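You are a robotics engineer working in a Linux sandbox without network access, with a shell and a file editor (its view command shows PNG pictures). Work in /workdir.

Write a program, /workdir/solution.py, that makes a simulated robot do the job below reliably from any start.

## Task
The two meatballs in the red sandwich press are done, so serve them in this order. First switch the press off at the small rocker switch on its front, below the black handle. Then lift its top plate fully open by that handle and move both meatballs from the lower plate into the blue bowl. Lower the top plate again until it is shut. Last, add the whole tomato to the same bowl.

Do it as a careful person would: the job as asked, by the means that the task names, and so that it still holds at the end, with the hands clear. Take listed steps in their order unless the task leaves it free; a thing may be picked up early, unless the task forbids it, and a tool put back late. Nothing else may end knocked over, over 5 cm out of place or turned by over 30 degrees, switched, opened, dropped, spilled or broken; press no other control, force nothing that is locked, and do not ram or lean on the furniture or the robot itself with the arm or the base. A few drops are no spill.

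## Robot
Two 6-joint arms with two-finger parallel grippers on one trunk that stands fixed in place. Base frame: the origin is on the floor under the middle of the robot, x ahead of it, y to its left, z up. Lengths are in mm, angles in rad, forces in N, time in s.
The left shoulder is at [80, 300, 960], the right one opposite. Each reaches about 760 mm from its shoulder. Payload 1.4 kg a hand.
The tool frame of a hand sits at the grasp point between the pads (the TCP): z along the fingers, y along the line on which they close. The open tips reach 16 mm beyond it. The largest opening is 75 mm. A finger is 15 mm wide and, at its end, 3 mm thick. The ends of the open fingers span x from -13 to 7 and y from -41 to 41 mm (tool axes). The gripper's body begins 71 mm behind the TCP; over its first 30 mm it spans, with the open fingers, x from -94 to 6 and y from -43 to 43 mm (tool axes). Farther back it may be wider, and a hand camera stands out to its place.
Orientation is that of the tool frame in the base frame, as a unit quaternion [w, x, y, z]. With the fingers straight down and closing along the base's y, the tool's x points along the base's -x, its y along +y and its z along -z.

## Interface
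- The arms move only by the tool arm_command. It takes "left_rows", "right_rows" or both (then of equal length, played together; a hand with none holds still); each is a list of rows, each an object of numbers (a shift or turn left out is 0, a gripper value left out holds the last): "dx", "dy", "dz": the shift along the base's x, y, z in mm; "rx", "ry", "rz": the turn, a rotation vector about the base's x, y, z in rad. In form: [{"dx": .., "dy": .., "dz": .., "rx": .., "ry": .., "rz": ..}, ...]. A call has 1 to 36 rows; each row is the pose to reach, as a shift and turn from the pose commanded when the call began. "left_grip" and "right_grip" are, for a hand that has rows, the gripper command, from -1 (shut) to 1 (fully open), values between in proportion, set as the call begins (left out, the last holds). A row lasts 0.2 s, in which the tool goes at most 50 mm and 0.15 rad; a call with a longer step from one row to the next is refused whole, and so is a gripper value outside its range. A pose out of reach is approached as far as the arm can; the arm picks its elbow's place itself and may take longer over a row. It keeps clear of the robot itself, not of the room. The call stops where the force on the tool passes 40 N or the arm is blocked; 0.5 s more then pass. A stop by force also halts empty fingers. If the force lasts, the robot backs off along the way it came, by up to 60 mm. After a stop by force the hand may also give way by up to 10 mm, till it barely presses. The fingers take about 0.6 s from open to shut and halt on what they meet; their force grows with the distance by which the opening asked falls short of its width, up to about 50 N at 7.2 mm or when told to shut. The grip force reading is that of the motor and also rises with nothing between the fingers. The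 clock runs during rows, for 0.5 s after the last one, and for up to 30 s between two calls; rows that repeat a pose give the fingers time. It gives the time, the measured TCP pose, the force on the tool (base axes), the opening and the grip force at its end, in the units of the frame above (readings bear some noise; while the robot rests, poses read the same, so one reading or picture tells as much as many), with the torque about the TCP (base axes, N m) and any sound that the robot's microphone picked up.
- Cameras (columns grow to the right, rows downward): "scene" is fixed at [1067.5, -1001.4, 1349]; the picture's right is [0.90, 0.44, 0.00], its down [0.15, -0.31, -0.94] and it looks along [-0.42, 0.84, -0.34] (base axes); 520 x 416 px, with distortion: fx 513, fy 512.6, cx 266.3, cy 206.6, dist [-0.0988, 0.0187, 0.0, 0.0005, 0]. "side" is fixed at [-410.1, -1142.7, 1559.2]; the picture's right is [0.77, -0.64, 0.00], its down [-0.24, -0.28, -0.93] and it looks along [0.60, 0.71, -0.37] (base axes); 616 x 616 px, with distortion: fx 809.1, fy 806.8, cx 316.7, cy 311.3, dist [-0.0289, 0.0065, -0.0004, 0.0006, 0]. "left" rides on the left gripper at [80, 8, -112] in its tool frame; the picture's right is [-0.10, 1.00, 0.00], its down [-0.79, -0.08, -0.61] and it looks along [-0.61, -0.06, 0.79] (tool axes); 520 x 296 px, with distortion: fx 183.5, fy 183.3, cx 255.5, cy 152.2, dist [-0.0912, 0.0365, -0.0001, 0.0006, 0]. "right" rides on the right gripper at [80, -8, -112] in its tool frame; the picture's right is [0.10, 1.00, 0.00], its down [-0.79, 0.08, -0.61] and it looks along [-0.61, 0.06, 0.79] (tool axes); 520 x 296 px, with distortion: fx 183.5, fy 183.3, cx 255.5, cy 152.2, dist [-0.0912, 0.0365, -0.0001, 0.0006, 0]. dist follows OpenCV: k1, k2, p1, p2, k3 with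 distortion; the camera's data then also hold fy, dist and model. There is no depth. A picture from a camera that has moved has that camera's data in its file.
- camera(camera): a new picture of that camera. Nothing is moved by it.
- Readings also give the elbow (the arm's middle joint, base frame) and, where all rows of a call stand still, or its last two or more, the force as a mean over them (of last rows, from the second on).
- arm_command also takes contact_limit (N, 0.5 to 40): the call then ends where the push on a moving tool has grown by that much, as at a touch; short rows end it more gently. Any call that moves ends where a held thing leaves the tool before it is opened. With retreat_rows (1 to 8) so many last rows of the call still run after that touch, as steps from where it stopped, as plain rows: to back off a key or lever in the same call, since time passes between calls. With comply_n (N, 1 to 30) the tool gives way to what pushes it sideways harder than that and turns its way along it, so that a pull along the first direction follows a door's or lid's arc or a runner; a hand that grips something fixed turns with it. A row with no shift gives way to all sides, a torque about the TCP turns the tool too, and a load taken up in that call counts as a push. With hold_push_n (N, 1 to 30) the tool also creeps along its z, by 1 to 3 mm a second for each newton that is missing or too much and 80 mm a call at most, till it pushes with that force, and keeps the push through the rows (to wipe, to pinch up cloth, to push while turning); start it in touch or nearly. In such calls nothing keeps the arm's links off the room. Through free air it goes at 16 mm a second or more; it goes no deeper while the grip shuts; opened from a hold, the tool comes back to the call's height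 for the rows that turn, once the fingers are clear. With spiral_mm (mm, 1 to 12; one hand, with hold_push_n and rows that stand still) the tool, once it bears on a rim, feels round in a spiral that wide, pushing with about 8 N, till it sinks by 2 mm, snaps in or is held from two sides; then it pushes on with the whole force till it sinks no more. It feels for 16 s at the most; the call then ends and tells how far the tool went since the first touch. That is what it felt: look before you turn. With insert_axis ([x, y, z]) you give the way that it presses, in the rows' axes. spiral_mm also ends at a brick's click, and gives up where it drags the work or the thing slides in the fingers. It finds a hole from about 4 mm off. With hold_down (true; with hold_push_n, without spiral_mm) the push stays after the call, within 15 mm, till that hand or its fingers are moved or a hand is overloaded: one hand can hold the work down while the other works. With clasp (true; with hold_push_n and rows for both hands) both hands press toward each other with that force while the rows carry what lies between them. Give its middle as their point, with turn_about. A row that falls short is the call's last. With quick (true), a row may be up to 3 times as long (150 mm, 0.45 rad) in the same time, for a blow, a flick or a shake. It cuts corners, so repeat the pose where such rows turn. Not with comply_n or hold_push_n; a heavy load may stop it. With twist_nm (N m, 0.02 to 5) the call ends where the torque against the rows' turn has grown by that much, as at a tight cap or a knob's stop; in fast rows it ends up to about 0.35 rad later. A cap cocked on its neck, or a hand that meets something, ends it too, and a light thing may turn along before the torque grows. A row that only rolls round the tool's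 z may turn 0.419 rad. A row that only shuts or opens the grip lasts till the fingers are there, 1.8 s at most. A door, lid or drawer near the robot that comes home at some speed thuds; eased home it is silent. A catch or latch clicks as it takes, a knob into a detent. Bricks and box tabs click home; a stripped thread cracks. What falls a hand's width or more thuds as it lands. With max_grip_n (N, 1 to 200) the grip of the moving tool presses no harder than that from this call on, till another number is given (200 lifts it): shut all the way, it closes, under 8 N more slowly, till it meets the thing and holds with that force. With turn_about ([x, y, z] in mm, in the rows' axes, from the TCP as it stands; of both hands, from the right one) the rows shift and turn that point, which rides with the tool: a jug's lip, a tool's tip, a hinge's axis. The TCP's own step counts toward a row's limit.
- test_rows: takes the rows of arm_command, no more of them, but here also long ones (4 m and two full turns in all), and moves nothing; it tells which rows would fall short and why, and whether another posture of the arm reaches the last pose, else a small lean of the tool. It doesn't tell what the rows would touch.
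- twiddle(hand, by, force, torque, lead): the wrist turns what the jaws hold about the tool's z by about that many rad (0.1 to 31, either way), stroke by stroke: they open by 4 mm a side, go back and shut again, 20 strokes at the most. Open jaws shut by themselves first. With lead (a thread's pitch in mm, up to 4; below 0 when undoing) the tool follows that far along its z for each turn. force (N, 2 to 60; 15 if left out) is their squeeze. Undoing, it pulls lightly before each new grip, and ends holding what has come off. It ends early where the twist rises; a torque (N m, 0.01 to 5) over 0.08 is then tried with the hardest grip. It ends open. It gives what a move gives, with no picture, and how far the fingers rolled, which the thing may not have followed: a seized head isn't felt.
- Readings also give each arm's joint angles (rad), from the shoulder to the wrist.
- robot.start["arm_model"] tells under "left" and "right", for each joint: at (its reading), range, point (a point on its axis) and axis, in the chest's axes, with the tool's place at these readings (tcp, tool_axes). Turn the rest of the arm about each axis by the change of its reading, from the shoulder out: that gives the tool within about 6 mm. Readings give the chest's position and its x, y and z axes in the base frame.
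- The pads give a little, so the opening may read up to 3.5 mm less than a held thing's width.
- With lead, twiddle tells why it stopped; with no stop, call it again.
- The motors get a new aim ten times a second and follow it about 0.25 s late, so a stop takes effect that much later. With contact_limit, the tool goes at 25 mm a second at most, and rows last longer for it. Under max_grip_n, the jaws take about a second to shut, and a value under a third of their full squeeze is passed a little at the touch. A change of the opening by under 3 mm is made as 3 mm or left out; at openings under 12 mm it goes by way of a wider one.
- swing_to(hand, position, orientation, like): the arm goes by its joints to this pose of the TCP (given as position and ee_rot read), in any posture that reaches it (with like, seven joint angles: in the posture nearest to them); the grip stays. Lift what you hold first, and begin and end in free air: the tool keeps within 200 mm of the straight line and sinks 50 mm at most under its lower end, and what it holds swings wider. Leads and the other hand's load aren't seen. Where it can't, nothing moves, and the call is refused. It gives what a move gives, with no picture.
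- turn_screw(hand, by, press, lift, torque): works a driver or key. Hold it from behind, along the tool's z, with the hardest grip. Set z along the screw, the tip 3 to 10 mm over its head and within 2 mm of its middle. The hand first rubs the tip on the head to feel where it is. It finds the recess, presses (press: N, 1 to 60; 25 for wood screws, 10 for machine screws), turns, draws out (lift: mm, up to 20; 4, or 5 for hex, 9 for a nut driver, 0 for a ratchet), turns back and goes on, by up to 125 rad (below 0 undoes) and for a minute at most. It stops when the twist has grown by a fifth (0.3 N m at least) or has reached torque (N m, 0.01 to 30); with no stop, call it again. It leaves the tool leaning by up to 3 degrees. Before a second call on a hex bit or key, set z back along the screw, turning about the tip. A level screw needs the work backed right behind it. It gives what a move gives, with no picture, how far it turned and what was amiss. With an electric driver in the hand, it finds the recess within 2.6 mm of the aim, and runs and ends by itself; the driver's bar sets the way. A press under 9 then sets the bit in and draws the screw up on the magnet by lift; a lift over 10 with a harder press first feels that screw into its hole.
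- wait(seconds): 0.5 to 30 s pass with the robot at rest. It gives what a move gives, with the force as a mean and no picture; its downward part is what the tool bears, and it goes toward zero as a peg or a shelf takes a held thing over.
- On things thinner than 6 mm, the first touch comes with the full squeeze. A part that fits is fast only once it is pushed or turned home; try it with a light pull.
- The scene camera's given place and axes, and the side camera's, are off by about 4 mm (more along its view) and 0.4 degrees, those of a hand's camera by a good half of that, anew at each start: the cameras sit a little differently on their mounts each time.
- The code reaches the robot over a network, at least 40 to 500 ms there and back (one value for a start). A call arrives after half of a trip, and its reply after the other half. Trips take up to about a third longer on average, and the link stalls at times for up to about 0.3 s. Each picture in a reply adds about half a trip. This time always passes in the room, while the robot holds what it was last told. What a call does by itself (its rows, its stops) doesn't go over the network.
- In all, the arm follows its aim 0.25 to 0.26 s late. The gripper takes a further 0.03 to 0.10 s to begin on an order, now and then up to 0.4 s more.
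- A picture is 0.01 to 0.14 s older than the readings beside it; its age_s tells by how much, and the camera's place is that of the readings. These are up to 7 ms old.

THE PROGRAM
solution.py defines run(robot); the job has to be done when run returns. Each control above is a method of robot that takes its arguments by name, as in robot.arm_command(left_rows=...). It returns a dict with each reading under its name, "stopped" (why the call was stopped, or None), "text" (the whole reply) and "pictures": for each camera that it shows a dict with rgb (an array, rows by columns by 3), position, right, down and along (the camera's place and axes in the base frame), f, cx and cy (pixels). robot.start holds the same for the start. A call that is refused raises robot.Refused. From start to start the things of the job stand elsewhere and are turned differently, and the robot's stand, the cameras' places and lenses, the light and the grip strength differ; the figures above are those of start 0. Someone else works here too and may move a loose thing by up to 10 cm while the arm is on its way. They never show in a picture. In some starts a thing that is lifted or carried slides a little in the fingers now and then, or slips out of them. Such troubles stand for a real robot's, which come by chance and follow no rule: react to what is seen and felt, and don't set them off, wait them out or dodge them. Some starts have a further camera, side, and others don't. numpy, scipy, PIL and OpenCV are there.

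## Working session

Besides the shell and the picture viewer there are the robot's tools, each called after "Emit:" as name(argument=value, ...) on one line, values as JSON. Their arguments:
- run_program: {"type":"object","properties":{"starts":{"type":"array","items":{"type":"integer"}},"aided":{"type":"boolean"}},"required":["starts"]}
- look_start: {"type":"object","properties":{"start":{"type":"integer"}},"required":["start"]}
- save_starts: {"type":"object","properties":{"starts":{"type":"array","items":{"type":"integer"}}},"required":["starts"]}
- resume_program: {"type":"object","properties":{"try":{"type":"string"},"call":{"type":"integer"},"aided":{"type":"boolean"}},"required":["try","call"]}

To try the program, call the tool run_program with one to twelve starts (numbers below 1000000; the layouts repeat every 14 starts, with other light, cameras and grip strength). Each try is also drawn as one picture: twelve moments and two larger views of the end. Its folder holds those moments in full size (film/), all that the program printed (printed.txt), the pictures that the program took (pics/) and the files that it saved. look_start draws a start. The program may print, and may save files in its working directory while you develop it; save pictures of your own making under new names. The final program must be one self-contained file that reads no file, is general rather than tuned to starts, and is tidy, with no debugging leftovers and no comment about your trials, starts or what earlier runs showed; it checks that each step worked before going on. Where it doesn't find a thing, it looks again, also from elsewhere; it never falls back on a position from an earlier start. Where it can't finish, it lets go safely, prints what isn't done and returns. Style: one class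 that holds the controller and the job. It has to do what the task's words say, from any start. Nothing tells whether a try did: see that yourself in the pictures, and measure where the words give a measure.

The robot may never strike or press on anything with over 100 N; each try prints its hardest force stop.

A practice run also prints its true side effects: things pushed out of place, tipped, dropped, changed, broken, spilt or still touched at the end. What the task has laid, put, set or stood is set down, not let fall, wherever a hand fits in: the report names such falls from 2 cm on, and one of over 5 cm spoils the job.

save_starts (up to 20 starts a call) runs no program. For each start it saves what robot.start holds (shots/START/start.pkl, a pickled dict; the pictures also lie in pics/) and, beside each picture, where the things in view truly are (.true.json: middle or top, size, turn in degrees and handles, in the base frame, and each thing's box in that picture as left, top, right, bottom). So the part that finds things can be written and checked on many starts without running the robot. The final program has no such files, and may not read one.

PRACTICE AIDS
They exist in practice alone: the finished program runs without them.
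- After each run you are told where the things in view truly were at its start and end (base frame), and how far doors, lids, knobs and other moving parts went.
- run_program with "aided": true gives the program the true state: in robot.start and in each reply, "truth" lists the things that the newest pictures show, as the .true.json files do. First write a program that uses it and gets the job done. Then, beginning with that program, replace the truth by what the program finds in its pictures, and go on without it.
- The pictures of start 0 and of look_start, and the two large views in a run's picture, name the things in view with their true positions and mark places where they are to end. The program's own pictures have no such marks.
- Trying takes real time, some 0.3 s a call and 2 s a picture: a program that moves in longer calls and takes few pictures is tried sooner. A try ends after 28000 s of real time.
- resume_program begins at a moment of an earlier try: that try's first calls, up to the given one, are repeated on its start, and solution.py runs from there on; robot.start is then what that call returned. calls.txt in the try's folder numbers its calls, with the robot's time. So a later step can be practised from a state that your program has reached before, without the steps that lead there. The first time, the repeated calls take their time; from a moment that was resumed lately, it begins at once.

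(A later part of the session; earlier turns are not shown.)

```bash
cd /workdir; sed -n 380,540p src/b_ctl.py
```

```text
    def follow(self, hand, path, pace, **options):
        """Moves the arm along true joint angles, by at most `pace` mm a row. Returns why it stopped, if it did."""
        arm = self.arms[hand]
        tools = tool_pose(arm, path)
        along = np.r_[0, np.cumsum(np.maximum(norm(np.diff(tools[:, :3, 3], axis=0)) / pace, 1e-6 + norm(
            turn_between(tools[:-1], tools[1:])) / min(0.005 * pace, 0.11)))]
        steps = np.r_[0, np.cumsum(np.convolve(np.ones(int(along[-1]) + 1), np.ones(2 + (along[-1] > 4))))]
        rows = np.column_stack([np.interp(steps / steps[-1] * along[-1], along, column) for column in path.T])
        heading = rows[1:] - rows[np.maximum(np.arange(1, len(rows)) - 4, 0)]
        aims = rows[1:] - self.state[ERROR[hand]] + FRICTION * np.tanh(heading / 0.002)
        if self.lid_aim is None:
            aims += np.clip(self.extra_lag(hand), -SAG, SAG)
        for part in np.array_split(aims, -(-len(aims) // 36)):
            if self.command(hand, part, **options):
                return self.reading["stopped"]
        return None

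    def command(self, hand, aims, **options):
        """One call that aims the joints at each of these readings in turn. Returns why it stopped, if it did."""
        arm, before = self.arms[hand], self.angles[hand]
        start, tools = tool_pose(arm, self.aims[hand]), tool_pose(arm, aims)
        rows = np.column_stack([tools[:, :3, 3] - start[:3, 3], turn_between(start, tools)])
        rows = [dict(zip(("dx", "dy", "dz", "rx", "ry", "rz"), row)) for row in rows.tolist()]
        self.reading = self.robot.arm_command(**{f"{hand}_rows": rows}, **options)
        self.angles[hand] = np.array(self.reading[f"{hand}_joint angles"])[JOINTS]
        self.aims[hand] = self.angles[hand] if self.reading["stopped"] else aims[-1]
        self.doubt(ERROR[hand], 0.001 + 0.007 * np.sqrt(np.abs(self.angles[hand] - before).max()))
        return self.reading["stopped"]

    def grip(self, hand, width, force=200, rows=3):
        """Sets the fingers' opening, with the arm at rest."""
        self.command(hand, np.tile(self.aims[hand], (rows, 1)), max_grip_n=force,
                     **{f"{hand}_grip": float(np.clip(2 * width / WIDEST - 1, -1, 1))})

    def release(self, hand, width):
        """Lets go of what a hand holds. The robot then aims the arm where it stands."""
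        self.grip(hand, width)
        self.aims[hand] = self.angles[hand]
        self.held = self.lid_aim = None

    def nudge(self, hand, shift):
        """Shifts the hand's aim a little, whatever it is touching."""
        arm = self.arms[hand]
        self.command(hand, inverse(arm, frame(at=[shift]) @ tool_pose(arm, self.aims[hand]))[0])

    def push(self, hand, point, force):
        """Builds up a force on what a point of the tool is touching, and lets it go again."""
        places = apply(tool_pose(self.arms[hand], self.joints(hand) + 1e-4 * np.eye(7, 6)), point)
        strain = (places[:6] - places[6]) / 1e-4 @ force / STIFFNESS
        shares = np.array([0.2, 0.4, 0.6, 0.8, 1, 1, 1, 0.7, 0.35, 0])
        self.command(hand, self.aims[hand] + shares[:, None] * strain)

    def line_to(self, hand, tool, pace=12):
        """Moves the hand straight to a pose. Returns whether it could."""
        start, shares = self.tool(hand), np.linspace(0, 1, 12)[:, None]
        path, possible = self.solve(hand, frame(turn(shares * turn_between(start, tool)) @ start[:3, :3],
                                                start[:3, 3] + shares * (tool - start)[:3, 3]))
        return possible[-1] and not self.follow(hand, path, pace)

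    def travel(self, hand, tool, pace=36):
        """Moves the hand to a pose, around whatever is in the way. Returns whether it could."""
        goal, possible = self.solve(hand, tool)
        self.aims[hand] = self.aims[hand] - self.extra_lag(hand)  # in free air it is an offset of the aims
        return possible and not self.follow(hand, self.route(hand, goal, self.width(hand)), pace)

    def park(self, hand):
        """Takes the hand out of the way, high and near its shoulder."""
        shoulder = self.arms[hand]["point"][1]
        yaw = 0.4 * np.sign(shoulder[1])
        self.travel(hand, frame(aim(yaw, 1.2, 0), shoulder + spin(UP, yaw) @ (290, 0, 30)))

    def work_with(self, hand):
        if hand != self.hand:
            self.park(self.hand)
        self.hand = hand

    def look_at(self, hand, target, extent=60.0, steep=0.0):
        """Takes a picture of a place from a new, free viewpoint that has the press in sight too."""
        heading, count = self.heading_to(hand, target), 8000
        axes = aim(*self.random.uniform((heading - 0.6, 0.5, -1.8), (heading + 0.6, 1.7, 1.8), (count, 3)).T)
        offsets = self.random.uniform((-160, -170, 30 + extent), (70, 170, 110 + 2 * extent), (count, 3))
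        tools = holding(axes, target, offsets)
        joints, possible = self.solve(hand, tools, 0.1)
        possible &= tools[:, 2, 3] > self.state[2] + (110 if self.press_found else 230)
        tools, joints = tools[possible][:1000], joints[possible][:1000]
        picture, cameras = self.robot.start["pictures"][hand], tools @ self.mounts[hand]
        covered = self.gripper_mask(picture, hand, self.width(hand))
        score = steep * unit(cameras[:, :3, 3] - target)[:, 2] - 0.2 * np.abs(joints - self.joints(hand)).max(1)
        for weight, points in ((4, target + grid(*[(-extent, 0, extent)] * 2, [0])),
                               (self.press_found, apply(self.press(), grid((-150, 0, 150), (-150, 0, 100), (10, 110))))):
            pixels = project(picture, apply(np.linalg.inv(cameras), points))
            score += weight * (~pick_pixels(covered, pixels, True)).mean(1)
        best = np.argsort(-score)[:150]
        for tool in tools[best][self.room(hand, joints[best], WIDEST) > 45][:1]:
            self.travel(hand, tool)
        return self.look(hand)

    # ---- Finding things ----

    def find_press(self):
        """Finds the press, moving the arms out of the cameras' way and looking round if need be."""
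        self.press_found = False
        for attempt in range(6):
            if any(self.search_press(self.look(camera)) for camera in self.fixed_cameras):
                return
            for hand in HANDS:
                if attempt == 0:
                    self.line_to(hand, frame(at=100 * UP) @ self.tool(hand), 30)
                    continue
                target = (self.random.uniform(450, 650), self.arms[hand]["point"][0, 1] / 5, USUAL_TABLE)
                if self.search_press(self.look_at(hand, np.array(target), 130)):
                    return
                self.park(hand)
        raise RuntimeError("the sandwich press was not found")

    def check_press(self):
        """Measures the lid's angle afresh, and looks for the press again if it is not where it was."""
        for camera in self.fixed_cameras:
            view, cov = self.look(camera), self.cov.copy()
            cov[LID_ANGLE], cov[:, LID_ANGLE] = 0, 0
            cov[LID_ANGLE, LID_ANGLE] = 0.1 ** 2
            fits = [self.fit_press(view, np.where(np.arange(STATES) == LID_ANGLE, angle, self.state), cov)
                    for angle in np.linspace(SHUT, OPEN, 9)]
            state, cov, matches, share = max(fits, key=lambda fit: fit[2] * fit[3])
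            if matches >= 60 and share >= 0.6:
                self.state, self.cov = state, cov
                self.notice_moves(view)
                return
        self.find_press()

    def find(self, name):
        """Finds a thing and makes sure of it from near by, with the hand at work. Returns that picture."""
        located, self.mistakes = name in self.things, []
        for attempt in range(12):
            located = located or any(self.spot_anywhere(self.look(camera), name) for camera in self.fixed_cameras)
            if not located or attempt % 4 == 3:
                target = np.array([*self.random.uniform((400, -300), (750, 300)), self.state[2]])
                located = self.spot_anywhere(self.look_at(self.hand, target, 130, steep=1), name) or located
            if not located and attempt % 2 == 0 or name not in self.things:
                continue
            target = self.things[name]
            view = self.look_at(self.hand, target, 60 + 5 * attempt, steep=1 + 2 * self.in_bowl(target))
            located = self.confirm(view, name) or self.spot_near(view, name)
            if not located:
                self.mistakes.append(target)
            elif norm(self.things[name] - target) < 25:
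                self.mistakes = []
                return view
        raise RuntimeError(f"the {kind_of(name)} was not found")

    def survey(self):
        self.find_press()
        views = [self.look(camera) for camera in self.fixed_cameras]
        for name in ("bowl", "tomato"):
            any(self.spot_anywhere(view, name) for view in views)
        self.look_at("right", apply(self.press(), (80, -100, 40)), 110)
        for name in ("bowl", "tomato"):
            self.find(name)
```

```bash
cd /workdir; cat src/c_job.py
```

```text
    # ---- The switch ----

    def leading_tip(self, axes):
        """The point of the shut fingertips that is nearest the press's front, in the tool frame."""
        corners = grid((-8, 7), (-3, 3), [0])
        weights = np.exp(self.press()[:3, 1] @ axes @ corners.T)
        return weights @ corners / weights.sum(-1, keepdims=True) + (0, 0, 16)

    def switch_pose(self, axes, gap):
        """The pose(s) with the fingertips this far before the rocker: level with it when near, above it when far."""
        level = min(gap, 14)
        point = apply(self.press(), ROCKER + (0, -level, 3)) - (gap - level) * axes[..., 2]
        return holding(axes, point, self.leading_tip(axes))

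    def plan_switch(self):
        """The tool axes that meet the rocker as squarely as the things around it allow."""
        square = (self.state[3] + np.pi / 2, 0, 0)

        def merit(options):
            poses = [self.switch_pose(aim(*(options + square).T), gap) for gap in (0, 14, 40, 70)]
            room = np.min([self.room_at("right", pose, 0, ("base", "rocker")) for pose in poses], 0)
            return 0.5 * np.minimum(room, 14) - 4 * options[:, 0] ** 2 - 6 * options[:, 1] ** 2

        option, best = self.search((-0.8, 0.25, -2), (0.8, 1.05, 2), merit)
        if best < -5:
            raise RuntimeError("there is no way to the switch")
        return aim(*(option + square))

    def lamp_lit(self):
        """Whether the pilot lamp beside the switch shines, from a picture that has it in plain sight."""
        for attempt in range(6):
            view = self.look_at("right", apply(self.press(), LAMP), 30) if attempt else self.look("right")
            camera = np.linalg.inv(self.press()) @ self.camera_pose(view, self.state)
            patch = LAMP + grid(np.arange(-4, 4.1, 0.5), [0], np.arange(-4, 4.1, 0.5))
            eye, pixels = camera[:3, 3], project(view, within(camera, patch))
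            hidden = pick_pixels(view["robot"] | self.things_mask(view, self.things), pixels, True).any()
            handle = [part for name, part in press_parts(self.state[LID_ANGLE]).items() if "handle" in name]
            hidden |= any(ray_gap(part, eye, unit(patch - eye), 0, norm(patch - eye)).min() < 0 for part in handle)
            if view["aligned"] and not hidden and unit(LAMP - eye)[1] > 0.4:
                return pick_pixels(view["rgb"].min(2), pixels, 0).max() > 150
        raise RuntimeError("the lamp of the press can't be seen")

    def press_rocker(self, axes, height, force):
        """Brings the fingertips onto the rocker, this much above the usual place, and presses till it clicks."""
        for gap in (30, 14, 5):
            view = self.look("right")
            if gap > 14 and (self.notice_moves(view) or not view["aligned"]):
                return
            self.line_to("right", frame(at=height * UP) @ self.switch_pose(axes, gap))
        inward, tip = self.press()[:3, 1], self.leading_tip(axes)
        for _ in range(6):
            self.nudge("right", 2.5 * inward)
            if "click" in self.reading.get("heard", ""):
                break
            # Where the fingertips slide down, the soft arm has to be strained the right way instead.
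            if within(self.press(), apply(self.tool("right"), tip))[2] < ROCKER[2] + height - 1.5:
                self.push("right", tip, force * inward)
                break
        self.line_to("right", self.switch_pose(axes, 14))

    def switch_off(self):
        for height, force in ((0, 6), (2, 8), (-2, 8), (0, 12), (4, 12), (-4, 12)):
            axes = self.plan_switch()
            self.grip("right", 0, 20)
            if self.travel("right", self.switch_pose(axes, 70)):
                self.press_rocker(axes, height, force)
            self.line_to("right", self.switch_pose(axes, 70))
            self.check_press()
            if not self.lamp_lit():
                return
        raise RuntimeError("the lamp of the press is still lit")

    # ---- The lid ----

    def handle_pose(self, plan, angle, depth):
        """The pose(s) of the left hand at a lid angle, with the bar this deep between the fingers."""
        along, yaw, roll, pitch_shut, pitch_open = np.asarray(plan).T
        pitch = pitch_shut + (pitch_open - pitch_shut) * angle / OPEN
        axes = self.press()[:3, :3] @ spin((-1, 0, 0), pitch) @ aim(np.pi / 2 + yaw, 0, roll)
        bar = apply(self.press() @ lid_pose(angle), BAR) + np.multiply.outer(along, self.press()[:3, 0])
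        return holding(axes, bar, (-8, 0, -depth))

    def plan_lid(self):
        """Where and how to hold the bar so that it turns in the fingers as little as the reach allows."""
        plans = grid((-60, -30, 0, 30), *(np.radians(degrees) for degrees in (
            (-24, -16, -8, 0, 8, 16, 24), (-90, 90), np.arange(0, 51, 5), np.arange(-10, 61, 5))))
        poses = [(angle, 12) for angle in np.linspace(SHUT - 0.04, OPEN + 0.04, 7)] + [(SHUT, -45), (OPEN, -45)]
        for angle, depth in poses:
            plans = plans[self.solve("left", self.handle_pose(plans, angle, depth), 0.1)[1]]
        plans = plans[np.argsort(plans[:, 3] - plans[:, 4] + 2 * plans[:, 1] ** 2)]
        for batch in np.array_split(plans, len(plans) // 60 + 1):
            for angle, depth in poses:
                joints = self.solve("left", self.handle_pose(batch, angle, depth))[0]
                batch = batch[self.room("left", joints, 50, lid_angle=angle) > 7]
            if len(batch):
                return batch[0]
        raise RuntimeError("the handle is out of reach")

    def take_handle(self, plan, depth):
        """Grips the bar with the left hand. Returns whether it has it."""
        self.grip("left", WIDEST)
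        if not self.travel("left", self.handle_pose(plan, self.state[LID_ANGLE], -45)):
            return False
        for step in (-18, depth):
            if not (self.look("left")["aligned"]
                    and self.line_to("left", self.handle_pose(plan, self.state[LID_ANGLE], step))):
                return False
        self.grip("left", 30)
        self.grip("left", 0, 15, 4)
        self.lid_aim = self.state[LID_ANGLE]
        return self.has_handle()

    def has_handle(self):
        return abs(self.width("left") - 2 * BAR_RADIUS) < 7

    def swing_lid(self, plan, depth, goal, pace):
        """Takes the bar along its arc to a lid angle. Returns whether the hand still has it."""
        tools = [self.handle_pose(plan, angle, depth) for angle in np.linspace(self.lid_aim, goal, 10)]
        stopped = self.follow("left", self.solve("left", np.array(tools))[0], pace)
        bar = within(self.press(), apply(self.tool("left"), (-8, 0, -depth - 4))) - HINGE
        self.lid_aim = goal
        self.state[LID_ANGLE] = np.clip(np.arctan2(bar[2], -bar[1]) - np.arctan2(*((BAR - HINGE)[:0:-1] * (1, -1))), SHUT, OPEN)
        self.doubt(LID_ANGLE, 0.05)
        self.look(self.fixed_cameras[0])
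        return not stopped and self.has_handle()

    def leave_handle(self):
        """Opens the left hand and draws it straight back from the bar."""
        self.release("left", 55)
        self.line_to("left", self.tool("left") @ frame(at=(0, 0, -65)))
        self.grip("left", WIDEST)

    def set_lid(self, goal):
        """Swings the lid to one of its ends by the handle, and eases it in."""
        way = 1 if goal == OPEN else -1
        self.work_with("left")
        for _ in range(4):
            plan, depth = self.plan_lid(), 7 + 3 * way
            self.look_at("left", apply(self.press() @ lid_pose(self.state[LID_ANGLE]), BAR), 100)
            if self.take_handle(plan, depth):
                for short, pace in ((75, 14), (45, 14), (14, 14), (6, 6), (-2, 2.5)):
                    angle = goal - way * np.radians(short)
                    if way * (angle - self.lid_aim) > 0 and not self.swing_lid(plan, depth, angle, pace):
                        break
            self.leave_handle()
            self.check_press()
            self.look_at("left", apply(self.press() @ lid_pose(self.state[LID_ANGLE]), (0, -100, 90)), 130)
            if way * (goal - self.state[LID_ANGLE]) < np.radians(1.2):
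                return
        raise RuntimeError(f"the top plate stands at {np.degrees(self.state[LID_ANGLE]):.0f} degrees")

    # ---- The food ----

    @staticmethod
    def backed(tools, distance):
        """Tool pose(s) drawn back along the fingers and upward."""
        return frame(at=distance * unit(UP - tools[..., :3, 2])) @ tools

    def approach(self, goal, name, backs, tolerance):
        """Comes up to a pose step by step, looking before each. The pose goes with the named thing, if any.
        Returns False if the way is barred, or if that thing is not seen or something has been moved."""
        planned, shift = self.things.get(name), np.zeros(3)
        if not self.travel(self.hand, self.backed(goal, backs[0])):
            return False
        for back in (*backs[1:], 0, 0, 0):
            view = self.look(self.hand)
            if name:
                seen = self.confirm(view, name)
                shift = self.things[name] - planned
                if norm(shift) > 15 or not seen and (back == backs[1] or self.gone(view, name)):
                    return False
            if back and self.notice_moves(view):
                return False
            if (np.abs(within(self.tool(self.hand), goal[:3, 3] + shift)) < tolerance).all():
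                break
            if not self.line_to(self.hand, self.backed(frame(at=shift) @ goal, back)):
                return False
        return True

    def has_held(self):
        return abs(self.width(self.hand) - 2 * size_of(self.held)[0]) < 10

    def rise(self):
        """Draws the hand back and up from where it has been working."""
        tool = self.tool(self.hand)
        for distance in (70, 40, 20):
            if self.solve(self.hand, self.backed(tool, distance))[1]:
                self.line_to(self.hand, self.backed(tool, distance))
                return

    def plan_pick(self, hand, name):
        """The pose that takes a thing from as steeply above as there is room for, or None."""
        opening, _, offset = GRASPS[kind_of(name)]
        ahead = (self.heading_to(hand, self.things[name]), 0, 0)

        def tools_of(options):
            return holding(aim(*(options + ahead).T), self.things[name], offset)

        def merit(options):
            tools = tools_of(options)
            room = np.min([self.room_at(hand, self.backed(tools, back), opening, [name]) - 0.05 * back
                           for back in (0, 30, 75)], 0)
            return (np.minimum(room, 4) + 0.1 * np.minimum(room, 12) - 12 * np.abs(tools[:, 2, 1])
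                    - 2 * (options[:, 1] - 1.15) ** 2 - 0.5 * options[:, 0] ** 2 - 0.3 * options[:, 2] ** 2)

        option, best = self.search((-1.2, 0.3, -1.8), (1.2, np.pi / 2, 1.8), merit)
        return tools_of(option) if best > (-3 if hand == "right" and name in MEATBALLS else -8) else None

    def pick(self, name):
        """Takes a thing in the right hand, or in the left if only that reaches it. Returns whether it is held."""
        opening, force, _ = GRASPS[kind_of(name)]
        for hand in ("right", "left"):
            goal = self.plan_pick(hand, name)
            if goal is not None:
                break
        else:
            raise RuntimeError(f"the {kind_of(name)} is out of reach")
        self.work_with(hand)
        self.grip(hand, opening)
        if self.approach(goal, name, (75, 40, 16), (4.5, 4, 4.5)):
            self.held, self.taken_from = name, self.things[name]
            self.hold = within(self.tool(hand), self.things[name]) * (1, 0, 1)
            self.grip(hand, 0, force, 8)
            if not self.has_held():
                self.release(hand, opening)
        self.rise()
        return self.held is not None

    def plan_place(self, middle, reach):
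        """The pose that sets the held thing down near a point, as low as the hand gets there, or None."""
        ahead, width = (self.heading_to(self.hand, middle), 0, 0), self.width(self.hand) + 8
        lowest = self.resting_height(self.held, middle[None])[0]

        def tools_of(options):
            places = middle + options[:, 3:] * (1, 1, 0) / np.maximum(norm(options[:, 3:5]) / reach, 1)[:, None]
            places[:, 2] = self.resting_height(self.held, places, self.served()) + options[:, 5]
            return holding(aim(*(options[:, :3] + ahead).T), places, self.hold), places[:, 2] - lowest

        def merit(options):
            tools, drop = tools_of(options)
            room = np.min([self.room_at(self.hand, self.backed(tools, back), width, ["held"] * (back < 12) + self.served())
                           for back in (0, 12, 30, 60)], 0)
            return (20 * np.minimum(room - 4, 0) + 0.3 * np.minimum(room, 10) - 0.7 * drop - 0.6 * options[:, 5]
                    - 15 * np.abs(tools[:, 2, 1]) - 2 * (options[:, 1] - 1.1) ** 2 - options[:, 0] ** 2 - options[:, 2] ** 2)

        option, best = self.search((-1, 0.2, -1.6, -reach, -reach, 1), (1, np.pi / 2, 1.6, reach, reach, 45), merit)
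        return tools_of(option[None])[0][0] if best > (-75 if self.hand == "right" else -25) else None

    def put(self, goal, name=None):
        """Takes the held thing to a pose and lets go. Returns whether the hand is empty, also if by a slip."""
        held = self.held
        arrived = self.approach(goal, name, (60, 25, 10), 4)
        self.things[held] = apply(self.tool(self.hand), self.hold)
        if not arrived:
            self.grip(self.hand, 0, GRASPS[kind_of(held)][1], 6)
        if arrived or not self.has_held():
            self.release(self.hand, min(self.width(self.hand) + 10, WIDEST) if arrived else WIDEST)
        self.rise()
        return self.held is None

    def handover_place(self):
        """A free place on the lower plate, as near as may be to the right arm."""
        places = apply(self.press(), grid(np.arange(-100, 101, 10), (-85, -65), [PLATE_TOP + BALL]))
        for other in set(self.things) - {self.held}:
            places = places[norm(places - self.things[other]) > 65]
        return places[norm(places - self.arms["right"]["point"][0]).argmin()]

    def deliver(self):
        """Sets the held thing down in the bowl. A left hand that can't get there leaves it for the right one."""
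        for _ in range(5):
            goal, name = self.plan_place(self.things["bowl"], 47 - size_of(self.held)[0]), "bowl"
            if goal is None and self.hand == "left" and self.held in MEATBALLS:
                goal, name = self.plan_place(self.handover_place(), 1), None
            if goal is None:
                raise RuntimeError("the bowl is out of reach")
            if self.put(goal, name):
                return
            self.find("bowl")
        raise RuntimeError("the hand did not get to the bowl")

    def find_meatballs(self):
        """Finds both meatballs afresh: in the bowl, on the plate, or wherever else they have got to."""
        last = [self.things.pop(name) for name in MEATBALLS if name in self.things]
        plate = apply(self.press(), (0, -30, PLATE_TOP))
        for site in ["bowl"] * any(map(self.in_bowl, last)) + ["plate", "bowl", "plate"]:
            view = self.find("bowl") if site == "bowl" else self.look_at("right", plate, 110, steep=1)
            around, reach = (self.things["bowl"], 42) if site == "bowl" else (plate, 170)
            if all(name in self.things or self.spot(view, name, self.resting_places(name, around, reach))
                   for name in MEATBALLS):
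                return
        for name in MEATBALLS:
            if name not in self.things:
                self.find(name)

    def serve_meatballs(self):
        for _ in range(10):
            self.work_with("right")
            self.grip("right", WIDEST)
            self.find_meatballs()
            waiting = [name for name in MEATBALLS if name not in self.served()]
            if not waiting:
                return
            if self.pick(min(waiting, key=lambda name: norm(self.things[name] - self.things["bowl"]))):
                self.deliver()
        raise RuntimeError("the meatballs could not be moved")

    def serve_tomato(self):
        for _ in range(7):
            self.work_with("right")
            self.find("bowl")
            self.find("tomato")
            if "tomato" in self.served():
                return
            if self.pick("tomato"):
                self.deliver()
        raise RuntimeError("the tomato could not be moved")

    # ---- The job ----

    def let_go(self):
        """Ends safely: what the hands hold is lowered and let go of, and they are taken out of the way."""
        for step in (self.set_down, self.give_up_handle, lambda: self.park(self.hand)):
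            try:
                step()
            except (RuntimeError, self.robot.Refused) as trouble:
                print(f"While letting go: {trouble}.")

    def set_down(self):
        """Puts a held thing back where it was taken from, or else lowers it where the hand is."""
        goal = self.held and self.plan_place(self.taken_from, 1)
        if self.held and (goal is None or not self.put(goal)):
            centre = apply(self.tool(self.hand), self.hold)
            drop = centre[2] - self.resting_height(self.held, centre[None], self.served())[0]
            self.line_to(self.hand, frame(at=-drop * UP) @ self.tool(self.hand), 6)
            self.release(self.hand, WIDEST)
            self.rise()

    def give_up_handle(self):
        if self.lid_aim is not None:
            self.leave_handle()

    def serve(self):
        steps = [("find the press, the bowl and the tomato", self.survey),
                 ("switch the press off", self.switch_off),
                 ("open the top plate", lambda: self.set_lid(OPEN)),
                 ("move the meatballs into the bowl", self.serve_meatballs),
                 ("shut the top plate", lambda: self.set_lid(SHUT)),
                 ("add the tomato to the bowl", self.serve_tomato),
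                 ("take the hand clear", lambda: self.park(self.hand))]
        for number, (_, step) in enumerate(steps):
            try:
                step()
            except (RuntimeError, self.robot.Refused) as trouble:
                self.let_go()
                print(f"Stopped: {trouble}. Not done: {'; '.join(words for words, _ in steps[number:])}.")
                return
        print("The meatballs and the tomato are in the bowl; the press is off and shut.")


def run(robot):
    Server(robot).serve()
```

```bash
cd /workdir; cat dev/wrap.py; cat dev/dbg.sh; cat dev/summ.py; ls runs; ls runs/009_start1 | head -20
```

```text
import sys,pickle,time,traceback,re
sys.path.insert(0,'/workdir')
import numpy as np, cv2, job
from job import *
np.set_printoptions(precision=1,suppress=True,linewidth=200)
LOG=[];VIEWS=[]
class Spy:
    def __init__(s,r): s.r=r; s.start=r.start; s.Refused=r.Refused; LOG.append(('start',{},r.start)); s.truth={}; s.note(r.start); s.npic=0
    def note(s,o):
        s.now=o.get('truth',[])
        for t in s.now: s.truth[t['name']]=t
    def __getattr__(s,name):
        def f(**k):
            o=getattr(s.r,name)(**k); LOG.append((name,k,o)); s.note(o)
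            if name!='camera':
                h='left' if 'left_rows' in k else 'right'
                extra=[l for l in o['text'].split('\n') if not re.match(r'(clock|left|right|chest|stops so)',l)]
                print(f"[{len(LOG)-1}] t={o['clock']} {h} n={len(k.get(h+'_rows',[]))} p={np.array(o[h+'_position'])} F={np.array(o[h+'_contact_force'])} w={o[h+'_grip_width']} f={o[h+'_finger_force']}",*extra, o['stopped'] or '')
            return o
        return f
def true_press(truth):
    t=truth.get('sandwich press')
    return None if t is None else frame(spin(UP,np.radians(t['yaw'])),[*t['centre'][:2],t['foot_top_z'][0]])
class Dbg(Server):
    def fit_press(s,*a,**k):
        r=super().fit_press(*a,**k); s.fits=getattr(s,'fits',[])+[(int(r[2]),round(float(r[3]),2))]; return r
    def look(s,cam):
        s.fits=[]; before=s.state.copy(); cov=s.cov.copy(); t=time.process_time()
        T0=np.linalg.inv(s.press())@s.tool(cam) if cam in HANDS else None
        v=super().look(cam); v['n']=len(LOG)-1
        VIEWS.append(dict(n=v['n'],name=cam,before=before,cov=cov,state=s.state.copy(),things=dict(s.things),held=s.held,hold=s.hold,hand=s.hand,spreads=dict(s.spreads),angles=dict(s.angles),reading={k:x for k,x in s.reading.items() if k!='pictures'},aligned=v['aligned']))
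        msg=f"[{v['n']}] look {cam} {s.fits} lid={np.degrees(s.state[4]):.1f}"
        tr=s.robot.truth
        if 'sandwich press plate' in tr: msg+=f" (true {tr['sandwich press plate']['now']}, sw {tr.get('sandwich press switch',{}).get('now')})"
        if cam in HANDS:
            T=np.linalg.inv(s.press())@s.tool(cam)
            msg+=f" tool@press {T[:3,3]} jump {T[:3,3]-T0[:3,3]} {np.degrees(turn_between(T0,T))} mount {s.state[MOUNT[cam]]}"
        print(msg,f'cpu {time.process_time()-t:.1f}')
        return v
    def spot(s,view,name,places):
        s.dbg=None; s.how='spot'; ok=super().spot(view,name,places); s.how=''
        if s.dbg is None: print('    spot',name,view['name'],len(places),'nothing')
        return ok
    def gone(s,view,name):
        r=super().gone(view,name)
        if r: print('    GONE',name)
        return r
    def measure(s,view,name,place,spread):
        ok=super().measure(view,name,place,spread); P=true_press(s.robot.truth); msg=''
        if ok:
            c=s.things[name]; msg=f'@press {within(s.press(),c)}'
            cand=[t for t in s.robot.now if name.split()[0] in t['name']]
            if cand and P is not None:
                e=[within(s.press(),c)-within(P,np.array(t['centre'])) for t in cand]; msg+=f' err {min(e,key=norm)}'
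        print('   ',getattr(s,'how','') or 'confirm',name,view['name'],msg or 'FAILED',f'r{s.dbg[0]:+.1f} {s.dbg[1]} {s.dbg[2]:.2f}'); return ok
    def plan_pick(s,hand,name):
        a=super().plan_pick(hand,name); print('PLAN pick',hand,name,None if a is None else f'z {a[:3,2]*100} y {a[:3,1]*100}'); return a
    def plan_place(s,m,r):
        p=super().plan_place(m,r); print('PLAN place',None if p is None else f'z {p[:3,2]*100} y {p[:3,1]*100} at {apply(p,s.hold)-m} hold {s.hold}'); return p
    def plan_switch(s):
        a=super().plan_switch(); b=s.press()[:3,:3].T@a; print('PLAN switch z',b[:,2]*100,'y',b[:,1]*100); return a
    def search(s,*a):
        t=time.process_time(); r=super().search(*a); print('   search merit',round(r[1],1),f'cpu {time.process_time()-t:.1f}'); return r
    def command(s,hand,aims,**k):
        r=super().command(hand,aims,**k)
        if hand=='right' and s.press_found and s.width('right')<3:
            T=s.tool('right'); d=within(s.press(),apply(T,s.leading_tip(T[:3,:3])))-ROCKER
            if norm(d)<40: print('      lead-rocker',d,'sw',s.robot.truth.get('sandwich press switch',{}).get('now'))
        return r
    def lamp_lit(s):
        r=super().lamp_lit(); print('LAMP',r,'sw',s.robot.truth.get('sandwich press switch',{}).get('now')); return r
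    def let_go(s):
        traceback.print_exc(file=sys.stdout); super().let_go()
def main(robot,fn=None):
    import builtins,io,contextlib
    buf=open('debug.txt','w',buffering=1)
    with contextlib.redirect_stdout(buf):
        try:
            j=Dbg(Spy(robot)); (fn or Dbg.serve)(j)
        except Exception: traceback.print_exc(file=sys.stdout)
        finally: finish()
    buf.close()
    lines=open('debug.txt').read().split('\n')
    print('\n'.join(l[:200] for l in lines[-4:]), 'calls',len(LOG))
def finish():
    pickle.dump(LOG,open('log.pkl','wb')); pickle.dump(VIEWS,open('views.pkl','wb'))
# dbg.sh run from to
awk -v a=$2 -v b=$3 '/^\[[0-9]+\]/{n=substr($1,2)+0} n>=a&&n<=b' /workdir/runs/$1/debug.txt | sed 's/ mount.*//; s/(true/(/; s/ lid=[^)]*)//' | cut -c1-170
from ov import *
import glob
# summ.py run... : events of a run from the truth
def short(n): return n.split()[-1]
for pat in sys.argv[1:]:
  for d in sorted(glob.glob('/workdir/runs/'+pat+'*'),key=lambda x:(x.split('_start')[0],int(x.split('_start')[1].split('_')[0]))):
    L,V=load(d); dbg=open(d+'/debug.txt').read().split('\n')
    print('==',os.path.basename(d),'calls',len(L),'side' if 'side' in L[0][2]['pictures'] else '', dbg[-2][:110])
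    last={}; w={h:75 for h in HANDS}; prevballs=[]; rel=None
    for i,(n,k,o) in enumerate(L):
        tr=o.get('truth',[])
        balls=[np.array(t['centre']) for t in tr if t['name']=='meatball']
        for t in tr:
            nm=short(t['name']); c=np.array(t['centre'])
            if nm in('bowl','press','tomato'):
                held=i in V and V[i]['held']=='tomato' or w['right']>55 and w['right']<69
                if nm in last and norm(c-last[nm])>2.5 and not(nm=='tomato' and held): print(f'   [{i}] {nm} moved {c-last[nm]} tilt {t["tilt"]}')
                if nm not in last or norm(c-last[nm])>2.5: last[nm]=c
        if n=='arm_command':
            h='left' if 'left_rows' in k else 'right'
            if o.get('stopped'): print(f'   [{i}] STOP',o['stopped'])
            if o.get('heard'): print(f'   [{i}] heard',o['heard']) if o['heard'].strip()!='click' else None
            g=k.get(h+'_grip')
            pv=max([x for x in V if x<i],default=0); held=V[pv]['held'] if pv else None
            if g is not None and g>-1 and held and o[h+'_grip_width']>w[h]+3 and i-pv<=2:
                tp=np.array(o[h+'_position']); c=[np.array(t['centre']) for t in L[pv][2].get('truth',[]) if short(t['name'])==kind_of(held)]
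                if c:
                    c=min(c,key=lambda x:norm(x-tp)); j,_=restore(L,V[pv])
                    from wrap import true_press
                    P=[true_press({t['name']:t for t in L[q][2]['truth']}) for q in range(pv,-1,-1) if any(t['name']=='sandwich press' for t in L[q][2].get('truth',[]))][0]
                    th=within(j.tool(h),apply(j.press(),within(P,c)))
                    print(f'   [{i}] release {held} rel bowl {(c-last["bowl"])[:2]} h {c[2]-740:.0f} pitch {np.degrees(np.arcsin(-j.tool(h)[2,2])):.0f} hold {j.hold.round()} true {th.round()}')
            w[h]=o[h+'_grip_width']
    print('   plans',sum('PLAN pick' in l for l in dbg),sum('PLAN place' in l for l in dbg),'switch',sum('PLAN switch' in l for l in dbg),'unaligned',sum(not v['aligned'] for v in V.values())-1,'bowl',last.get('bowl'))
002_start1
003_start10
003_start12
003_start2
003_start3
004_start1
005_start2
005_start4
005_start8
006_start4
006_start8
007_start4
007_start8
008_start0
008_start4
008_start8
009_start1
009_start10
009_start11
009_start12
009_start13
009_start14
009_start2
009_start3
009_start5
009_start6
009_start7
009_start9
010_start3
011_start3
calls.txt
debug.txt
film
film.png
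log.pkl
pics
printed.txt
solution.py
views.pkl
```

```bash
cd /workdir; grep -n "PLAN place" runs/009_start1/debug.txt | head; n=$(grep -n "PLAN place" runs/009_start1/debug.txt | sed -n 2p | cut -d: -f1); sed -n "$((n-2)),$((n+55))p" runs/009_start1/debug.txt | sed 's/ mount.*//; s/(true/(/; s/ lid=[^)]*)//' | cut -c1-170
```

```text
89:PLAN place z [ 89.8   7.1 -43.3] y [-8.  99.7 -0.3] at [ 7.   0.8 19. ] hold [-1.6  0.   3.8]
105:PLAN place z [ 85.1  18.1 -49.3] y [-21.   97.8  -0.2] at [-5.7 -2.5 21.6] hold [-1.6  0.   3.8]
150:PLAN place z [ 83.6  17.9 -51.9] y [-21.   97.8  -0.1] at [-10.2  -2.5  23.4] hold [-1.3  0.   2.9]
166:PLAN place z [ 83.6  17.1 -52.1] y [-20.1  98.   -0.1] at [-10.5  -2.1  23.4] hold [-1.3  0.   2.9]
182:PLAN place z [ 83.3  17.4 -52.5] y [-20.1  98.    0.5] at [-11.   -1.9  23.2] hold [-1.3  0.   2.9]
198:PLAN place z [ 82.8  19.8 -52.4] y [-23.3  97.3   0. ] at [-10.6  -2.6  23.2] hold [-1.3  0.   2.9]
214:PLAN place z [ 83.4  16.8 -52.5] y [-20.   98.   -0.5] at [-10.7  -2.7  23.2] hold [-1.3  0.   2.9]
240:PLAN place z [ 75.1  53.8 -38.3] y [-58.2  81.3   0. ] at [0.7 0.7 2.6] hold [-1.3  0.   2.9]
    confirm bowl right @press [334.3 -50.8  26.5] err [ 0.6  0.9 -1.5] r-0.2 31 1.00
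   search merit -35.3 cpu 0.6
PLAN place z [ 85.1  18.1 -49.3] y [-21.   97.8  -0.2] at [-5.7 -2.5 21.6] hold [-1.6  0.   3.8]
[77] t=132.2 right n=11 p=[ 739.  -186.9  855. ] F=[-4.2  0.1  1. ] w=31.6 f=6.7 
[78] look right [(129, 0.83)] tool@press [314.6 -88.6 106.8] jump [-2.2  1.3  0.6] [-0.   0.1  0.2]
    confirm bowl right @press [335.1 -49.2  26.7] err [ 1.5  2.6 -1.3] r-0.2 20 0.69
[79] t=134.2 right n=5 p=[ 759.5 -188.8  820.5] F=[-12.5  -1.3   0.8] w=31.6 f=6.8 
[80] look right [(84, 0.88)] tool@press [328.  -73.3  71.7] jump [ 0.9 -0.1 -0. ] [ 0.   0.1 -0.1]
    confirm bowl right @press [336.1 -47.5  25.2] err [ 2.4  4.2 -2.8] r-0.2 24 0.86
[81] t=135.7 right n=3 p=[ 765.9 -184.8  804.3] F=[-13.6  -2.7   2.5] w=31.6 f=6.2 
[82] look right [(75, 0.89)] tool@press [330.6 -66.6  55.1] jump [ 2.3 -0.9  0.2] [ 0.   0.1 -0.2]
    confirm bowl right @press [333.9 -48.1  25.6] err [ 0.2  3.6 -2.4] r+0.2 21 0.75
[83] t=137.0 right n=2 p=[ 769.9 -182.   797.2] F=[ 1.7 -0.5 -1. ] w=31.6 f=6.3 
[84] look right [(75, 0.91)] tool@press [330.9 -62.3  47.6] jump [ 1.  -0.4  0.3] [ 0.   0.1 -0.1]
    confirm bowl right @press [332.9 -48.6  25.7] err [-0.8  3.2 -2.3] r+0.1 26 1.00
[85] t=139.4 right n=3 p=[ 770.6 -183.   797.8] F=[ 5.5  1.  -1.5] w=41.6 f=0.0 
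[86] t=141.7 right n=8 p=[ 732.  -189.4  843. ] F=[ 8.   1.8 -1.4] w=41.6 f=0.1 
[87] t=143.1 right n=3 p=[ 732.  -189.5  842.9] F=[ 4.9 -0.3 -2.5] w=74.5 f=0.0 
[88] t=145.9 right n=11 p=[ 709.  -282.9 1014.6] F=[10.4  0.6  1. ] w=74.5 f=0.1 
[89] look right [(168, 0.91)] tool@press [ 375.1 -166.   265.1] jump [-2.3  1.4  0.4] [ 0.  -0.2 -0.1]
    confirm bowl right @press [333.2 -49.8  24.4] err [-0.8  3.3 -3.6] r-0.1 31 1.00
    spot meatball 1 right @press [330.9 -47.4  18.4] err [-5.5  7.5 -2.6] r-2.8 42 0.88
    spot meatball 2 right 1089 nothing
[90] t=149.3 right n=12 p=[ 577.3  -99.5 1070.2] F=[2.6 1.3 0.8] w=74.5 f=0.0 
[91] look right [(203, 0.88)] tool@press [ 154.7 -172.5  325. ] jump [ 4.1 -3.4  4.5] [ 0.2 -0.4 -0.6]
    spot meatball 2 right @press [  7.5 -95.5  74.5] err [ 1.9 -2.4  1.5] r+3.5 39 0.97
   search merit 4.3 cpu 1.4
PLAN pick right meatball 2 z [ 41.1  29.3 -86.3] y [-58.1  81.4   0. ]
[92] t=152.4 right n=3 p=[ 576.6  -99.9 1070.7] F=[5.4 1.6 3.2] w=51.6 f=0.0 
[93] t=156.7 right n=18 p=[535.3  54.9 899.8] F=[-7.8 -6.8 -1.8] w=51.6 f=0.1 
[94] look right [(97, 0.95)] tool@press [   6.5 -118.3  154.9] jump [-1.   1.1 -2.2] [-0.1 -0.   0.1]
    confirm meatball 2 right @press [  5.9 -97.9  74.2] err [ 0.2 -4.9  1.2] r+0.7 45 0.94
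[95] t=158.6 right n=5 p=[540.8  59.6 867.3] F=[-0.7 -0.1  1.4] w=51.6 f=0.1 
[96] look right [(90, 0.89)] tool@press [   6.3 -111.3  122. ] jump [0.6 0.4 0.4] [-0.1  0.  -0.1]
    confirm meatball 2 right @press [  5.7 -98.8  74.2] err [ 0.1 -5.7  1.2] r+0.6 44 0.92
[97] t=160.3 right n=4 p=[543.8  62.3 839.6] F=[5.2 3.4 2.1] w=51.6 f=0.2 
[98] look right [(80, 0.8)] tool@press [   6.4 -107.6   94. ] jump [0.1 0.2 0.2] [-0.1 -0.  -0.1]
    confirm meatball 2 right @press [  5.1 -99.8  74.1] err [-0.6 -6.8  1.1] r+0.8 34 0.71
[99] t=161.8 right n=3 p=[548.4  67.1 828.4] F=[3.  1.9 1.6] w=51.6 f=0.0 
[100] look right [(79, 0.79)] tool@press [   5.6 -101.4   82.7] jump [0.1 0.1 0.2] [-0.1 -0.  -0.1]
    confirm meatball 2 right @press [   5.2 -100.7   74.1] err [-0.4 -7.6  1.1] r+0.7 32 0.67
[101] t=163.0 right n=2 p=[546.3  65.6 822.2] F=[ 8.8  5.6 -0.4] w=51.6 f=0.1 
[102] look right [(79, 0.79)] tool@press [   5.7 -104.    76. ] jump [ 0.2 -0.2 -1. ] [-0.2 -0.  -0.1]
    confirm meatball 2 right @press [   5.4 -101.4   74.1] err [-0.2 -8.3  1.1] r+0.5 31 0.65
[103] t=167.0 right n=8 p=[544.   64.6 824.6] F=[-4.2 -2.7 -1.9] w=31.9 f=6.2 
[104] t=169.2 right n=8 p=[529.1  53.3 889.9] F=[ 8.7  4.8 -1.9] w=31.9 f=5.7 
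   search merit -20.5 cpu 0.6
PLAN place z [ 83.6  17.9 -51.9] y [-21.   97.8  -0.1] at [-10.2  -2.5  23.4] hold [-1.3  0.   2.9]
[105] t=172.7 right n=11 p=[ 737.  -181.2  861.2] F=[-8.9 -2.   2.6] w=31.9 f=6.1 
[106] look right [(131, 0.83)] tool@press [309.7 -86.7 112.8] jump [-5.8  3.4  1.8] [0.3 0.1 0.7]
    confirm bowl right @press [336.  -49.9  26.9] err [ 2.1  3.2 -1.1] r-0.1 20 0.69
[107] t=174.9 right n=5 p=[ 758.1 -187.8  828.8] F=[-15.5  -1.    2.1] w=31.9 f=5.8 
[108] look right [(86, 0.86)] tool@press [327.4 -73.2  79.6] jump [-0.3  0.2 -0.7] [-0.1  0.1  0. ]
    confirm bowl right @press [336.4 -48.7  23.9] err [ 2.5  4.5 -4.1] r-0.2 19 0.66
[109] t=176.6 right n=4 p=[ 765.2 -184.5  809.8] F=[-12.3  -2.7   2.3] w=31.9 f=6.1 
[110] look right [(73, 0.86)] tool@press [330.3 -66.7  60.3] jump [ 1.4 -0.8 -0.7] [-0.1  0.1 -0.1]
    confirm bowl right @press [336.1 -47.5  26.2] err [ 2.2  5.6 -1.8] r-0.1 25 0.86
[111] t=178.7 right n=6 p=[ 765.3 -184.4  809.9] F=[-10.2  -1.9   1.2] w=31.9 f=5.6 
```

```bash
cd /workdir; sh dev/dbg.sh 009_start1 111 125; echo ......; sh dev/dbg.sh 009_start1 150 200 | tail -42
```

```text
[111] t=178.7 right n=6 p=[ 765.3 -184.4  809.9] F=[-10.2  -1.9   1.2] w=31.9 f=5.6 
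[112] t=180.9 right n=8 p=[ 726.4 -192.3  863.7] F=[ 8.   1.1 -0.4] w=31.9 f=5.9 
[113] t=184.0 right n=12 p=[ 712.1 -268.3 1036. ] F=[ 3.6  0.8 -0.3] w=31.9 f=5.4 
[114] look right [(167, 0.95)] tool@press [ 368.3 -157.   288.5] jump [ 0.1 -0.7  2.2] [ 0.1 -0.1 -0.1]
    confirm bowl right @press [335.3 -50.6  24.8] err [ 1.4  2.5 -3.2] r+0.1 33 1.00
   search merit -20.5 cpu 0.6
PLAN place z [ 83.6  17.1 -52.1] y [-20.1  98.   -0.1] at [-10.5  -2.1  23.4] hold [-1.3  0.   2.9]
[115] t=187.9 right n=12 p=[ 740.1 -189.4  856.6] F=[8.1 0.8 0.9] w=31.9 f=5.7 
[116] look right [(117, 0.81)] tool@press [320.7 -90.7 105.3] jump [-0.1 -0.4 -2.1] [-0.1  0.   0.1]
    confirm bowl right @press [335.6 -49.2  26.3] err [ 1.7  3.9 -1.7] r-0.2 20 0.69
[117] t=189.8 right n=5 p=[ 755.1 -182.7  822. ] F=[-10.9  -2.5   1.3] w=31.9 f=6.1 
[118] look right [(80, 0.89)] tool@press [325.1 -74.2  71.9] jump [ 0.7 -0.   0.4] [ 0.1  0.1 -0. ]
    confirm bowl right @press [338.  -47.2  23.5] err [ 4.1  5.9 -4.5] r-0.3 24 0.86
[119] t=191.5 right n=3 p=[ 764.8 -183.   807.9] F=[-18.1  -3.    3.1] w=31.9 f=5.8 
[120] look right [(76, 0.9)] tool@press [329.5 -66.6  57.6] jump [-1.   0.9  1.3] [0.1 0.2 0.2]
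    confirm bowl right @press [337.  -47.1  25.2] err [ 3.1  6.  -2.8] r+0.0 24 0.83
[121] t=193.6 right n=6 p=[ 764.6 -183.2  808.1] F=[-11.   -1.7   1.4] w=31.9 f=6.1 
[122] t=195.8 right n=8 p=[ 726.3 -191.3  859.3] F=[11.4  3.2 -3. ] w=31.9 f=6.3 
[123] t=198.8 right n=11 p=[ 714.5 -243.  1006.5] F=[14.3  2.7  1.9] w=31.9 f=5.9 
[124] look right [(149, 0.96)] tool@press [ 349.1 -139.3  256.2] jump [-1.4  0.1  0.6] [-0.   0.2 -0.1]
    confirm bowl right @press [334.8 -50.5  24.5] err [ 0.9  2.7 -3.5] r-0.0 33 1.00
   search merit -20.5 cpu 0.6
PLAN place z [ 83.3  17.4 -52.5] y [-20.1  98.    0.5] at [-11.   -1.9  23.2] hold [-1.3  0.   2.9]
[125] t=202.6 right n=11 p=[ 736.1 -189.4  861. ] F=[ 5.6 -0.4  1.7] w=31.9 f=5.3 
......
[150] look right [(75, 0.89)] tool@press [330.4 -67.5  63.5] jump [-0.   0.1 -0.5] [-0.   0.1  0. ]
    confirm bowl right @press [337.8 -46.3  24.8] err [ 4.7  6.3 -3.2] r-0.1 26 0.93
[151] t=239.9 right n=6 p=[ 764.1 -186.4  814. ] F=[-8.  -0.1  2. ] w=31.9 f=6.0 
[152] t=242.3 right n=8 p=[ 725.9 -195.2  872.8] F=[ 8.6  1.8 -0.7] w=31.9 f=6.2 
[153] t=244.8 right n=9 p=[ 654.1 -205.6  966. ] F=[8.  1.6 0.3] w=31.9 f=6.0 
[154] look right [(140, 0.99)] tool@press [ 285.5 -169.   218.3] jump [ 2.2 -1.   1.3] [ 0.1 -0.1 -0.5]
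    confirm bowl right @press [334.9 -48.7  23.5] err [ 1.9  3.9 -4.5] r-0.1 31 1.00
Traceback (most recent call last):
  File "/workdir/job.py", line 1389, in serve
    step()
    ~~~~^^
  File "/workdir/job.py", line 1341, in serve_meatballs
    self.deliver()
    ~~~~~~~~~~~~^^
  File "/workdir/job.py", line 1316, in deliver
    raise RuntimeError("the hand did not get to the bowl")
RuntimeError: the hand did not get to the bowl
   search merit -1.1 cpu 2.2
PLAN place z [ 75.1  53.8 -38.3] y [-58.2  81.3   0. ] at [0.7 0.7 2.6] hold [-1.3  0.   2.9]
[155] t=250.2 right n=11 p=[512.7  37.5 882.5] F=[ 4.5  3.  -2.4] w=31.9 f=5.6 
[156] look right [(83, 0.73)] tool@press [   8.3 -145.2  131.1] jump [ 0.9 -5.7 -1. ] [ 0.1 -0.3 -0. ]
[157] t=252.1 right n=5 p=[535.7  55.6 859.7] F=[-4.6 -3.7  1.8] w=31.9 f=6.3 
[158] look right [(73, 0.9)] tool@press [   4.8 -115.8  109. ] jump [-2.2  0.4  1.5] [0.1 0.  0.2]
[159] t=253.9 right n=4 p=[544.4  59.7 846.1] F=[-4.3 -2.9  2.5] w=31.9 f=5.7 
[160] look right [(82, 0.92)] tool@press [   5.8 -106.7   95.4] jump [-1.3 -0.2  0.3] [-0.1  0.   0.1]
[161] t=255.4 right n=3 p=[549.9  60.8 835.4] F=[-4.3 -3.9  1.5] w=31.9 f=5.7 
[162] look right [(58, 0.92)] tool@press [   9.4 -101.5   84.3] jump [1.4 0.6 0.8] [ 0.1 -0.  -0. ]
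[163] t=256.8 right n=2 p=[548.8  62.2 835.3] F=[-3.  -1.5  0.6] w=31.9 f=5.8 
[164] look right [(56, 0.88)] tool@press [   8.  -101.9   84. ] jump [1.  0.1 0.8] [ 0.  -0.  -0.2]
[165] t=258.1 right n=2 p=[547.7  61.4 833.5] F=[ 1.  -0.1  1.2] w=31.9 f=6.2 
[166] t=259.5 right n=3 p=[547.4  61.7 833.4] F=[-0.8 -0.6  1.9] w=41.9 f=0.1 
[167] t=261.7 right n=8 p=[515.5  38.  885.2] F=[ 3.9  2.1 -1.9] w=41.9 f=0.1 
[168] t=265.9 right n=18 p=[ 353.  -413.3  997. ] F=[ 3.8 -1.6  0.5] w=41.9 f=0.0 
Stopped: the hand did not get to the bowl. Not done: move the meatballs into the bowl; shut the top plate; add the tomato to the bowl; take the hand clear.
```

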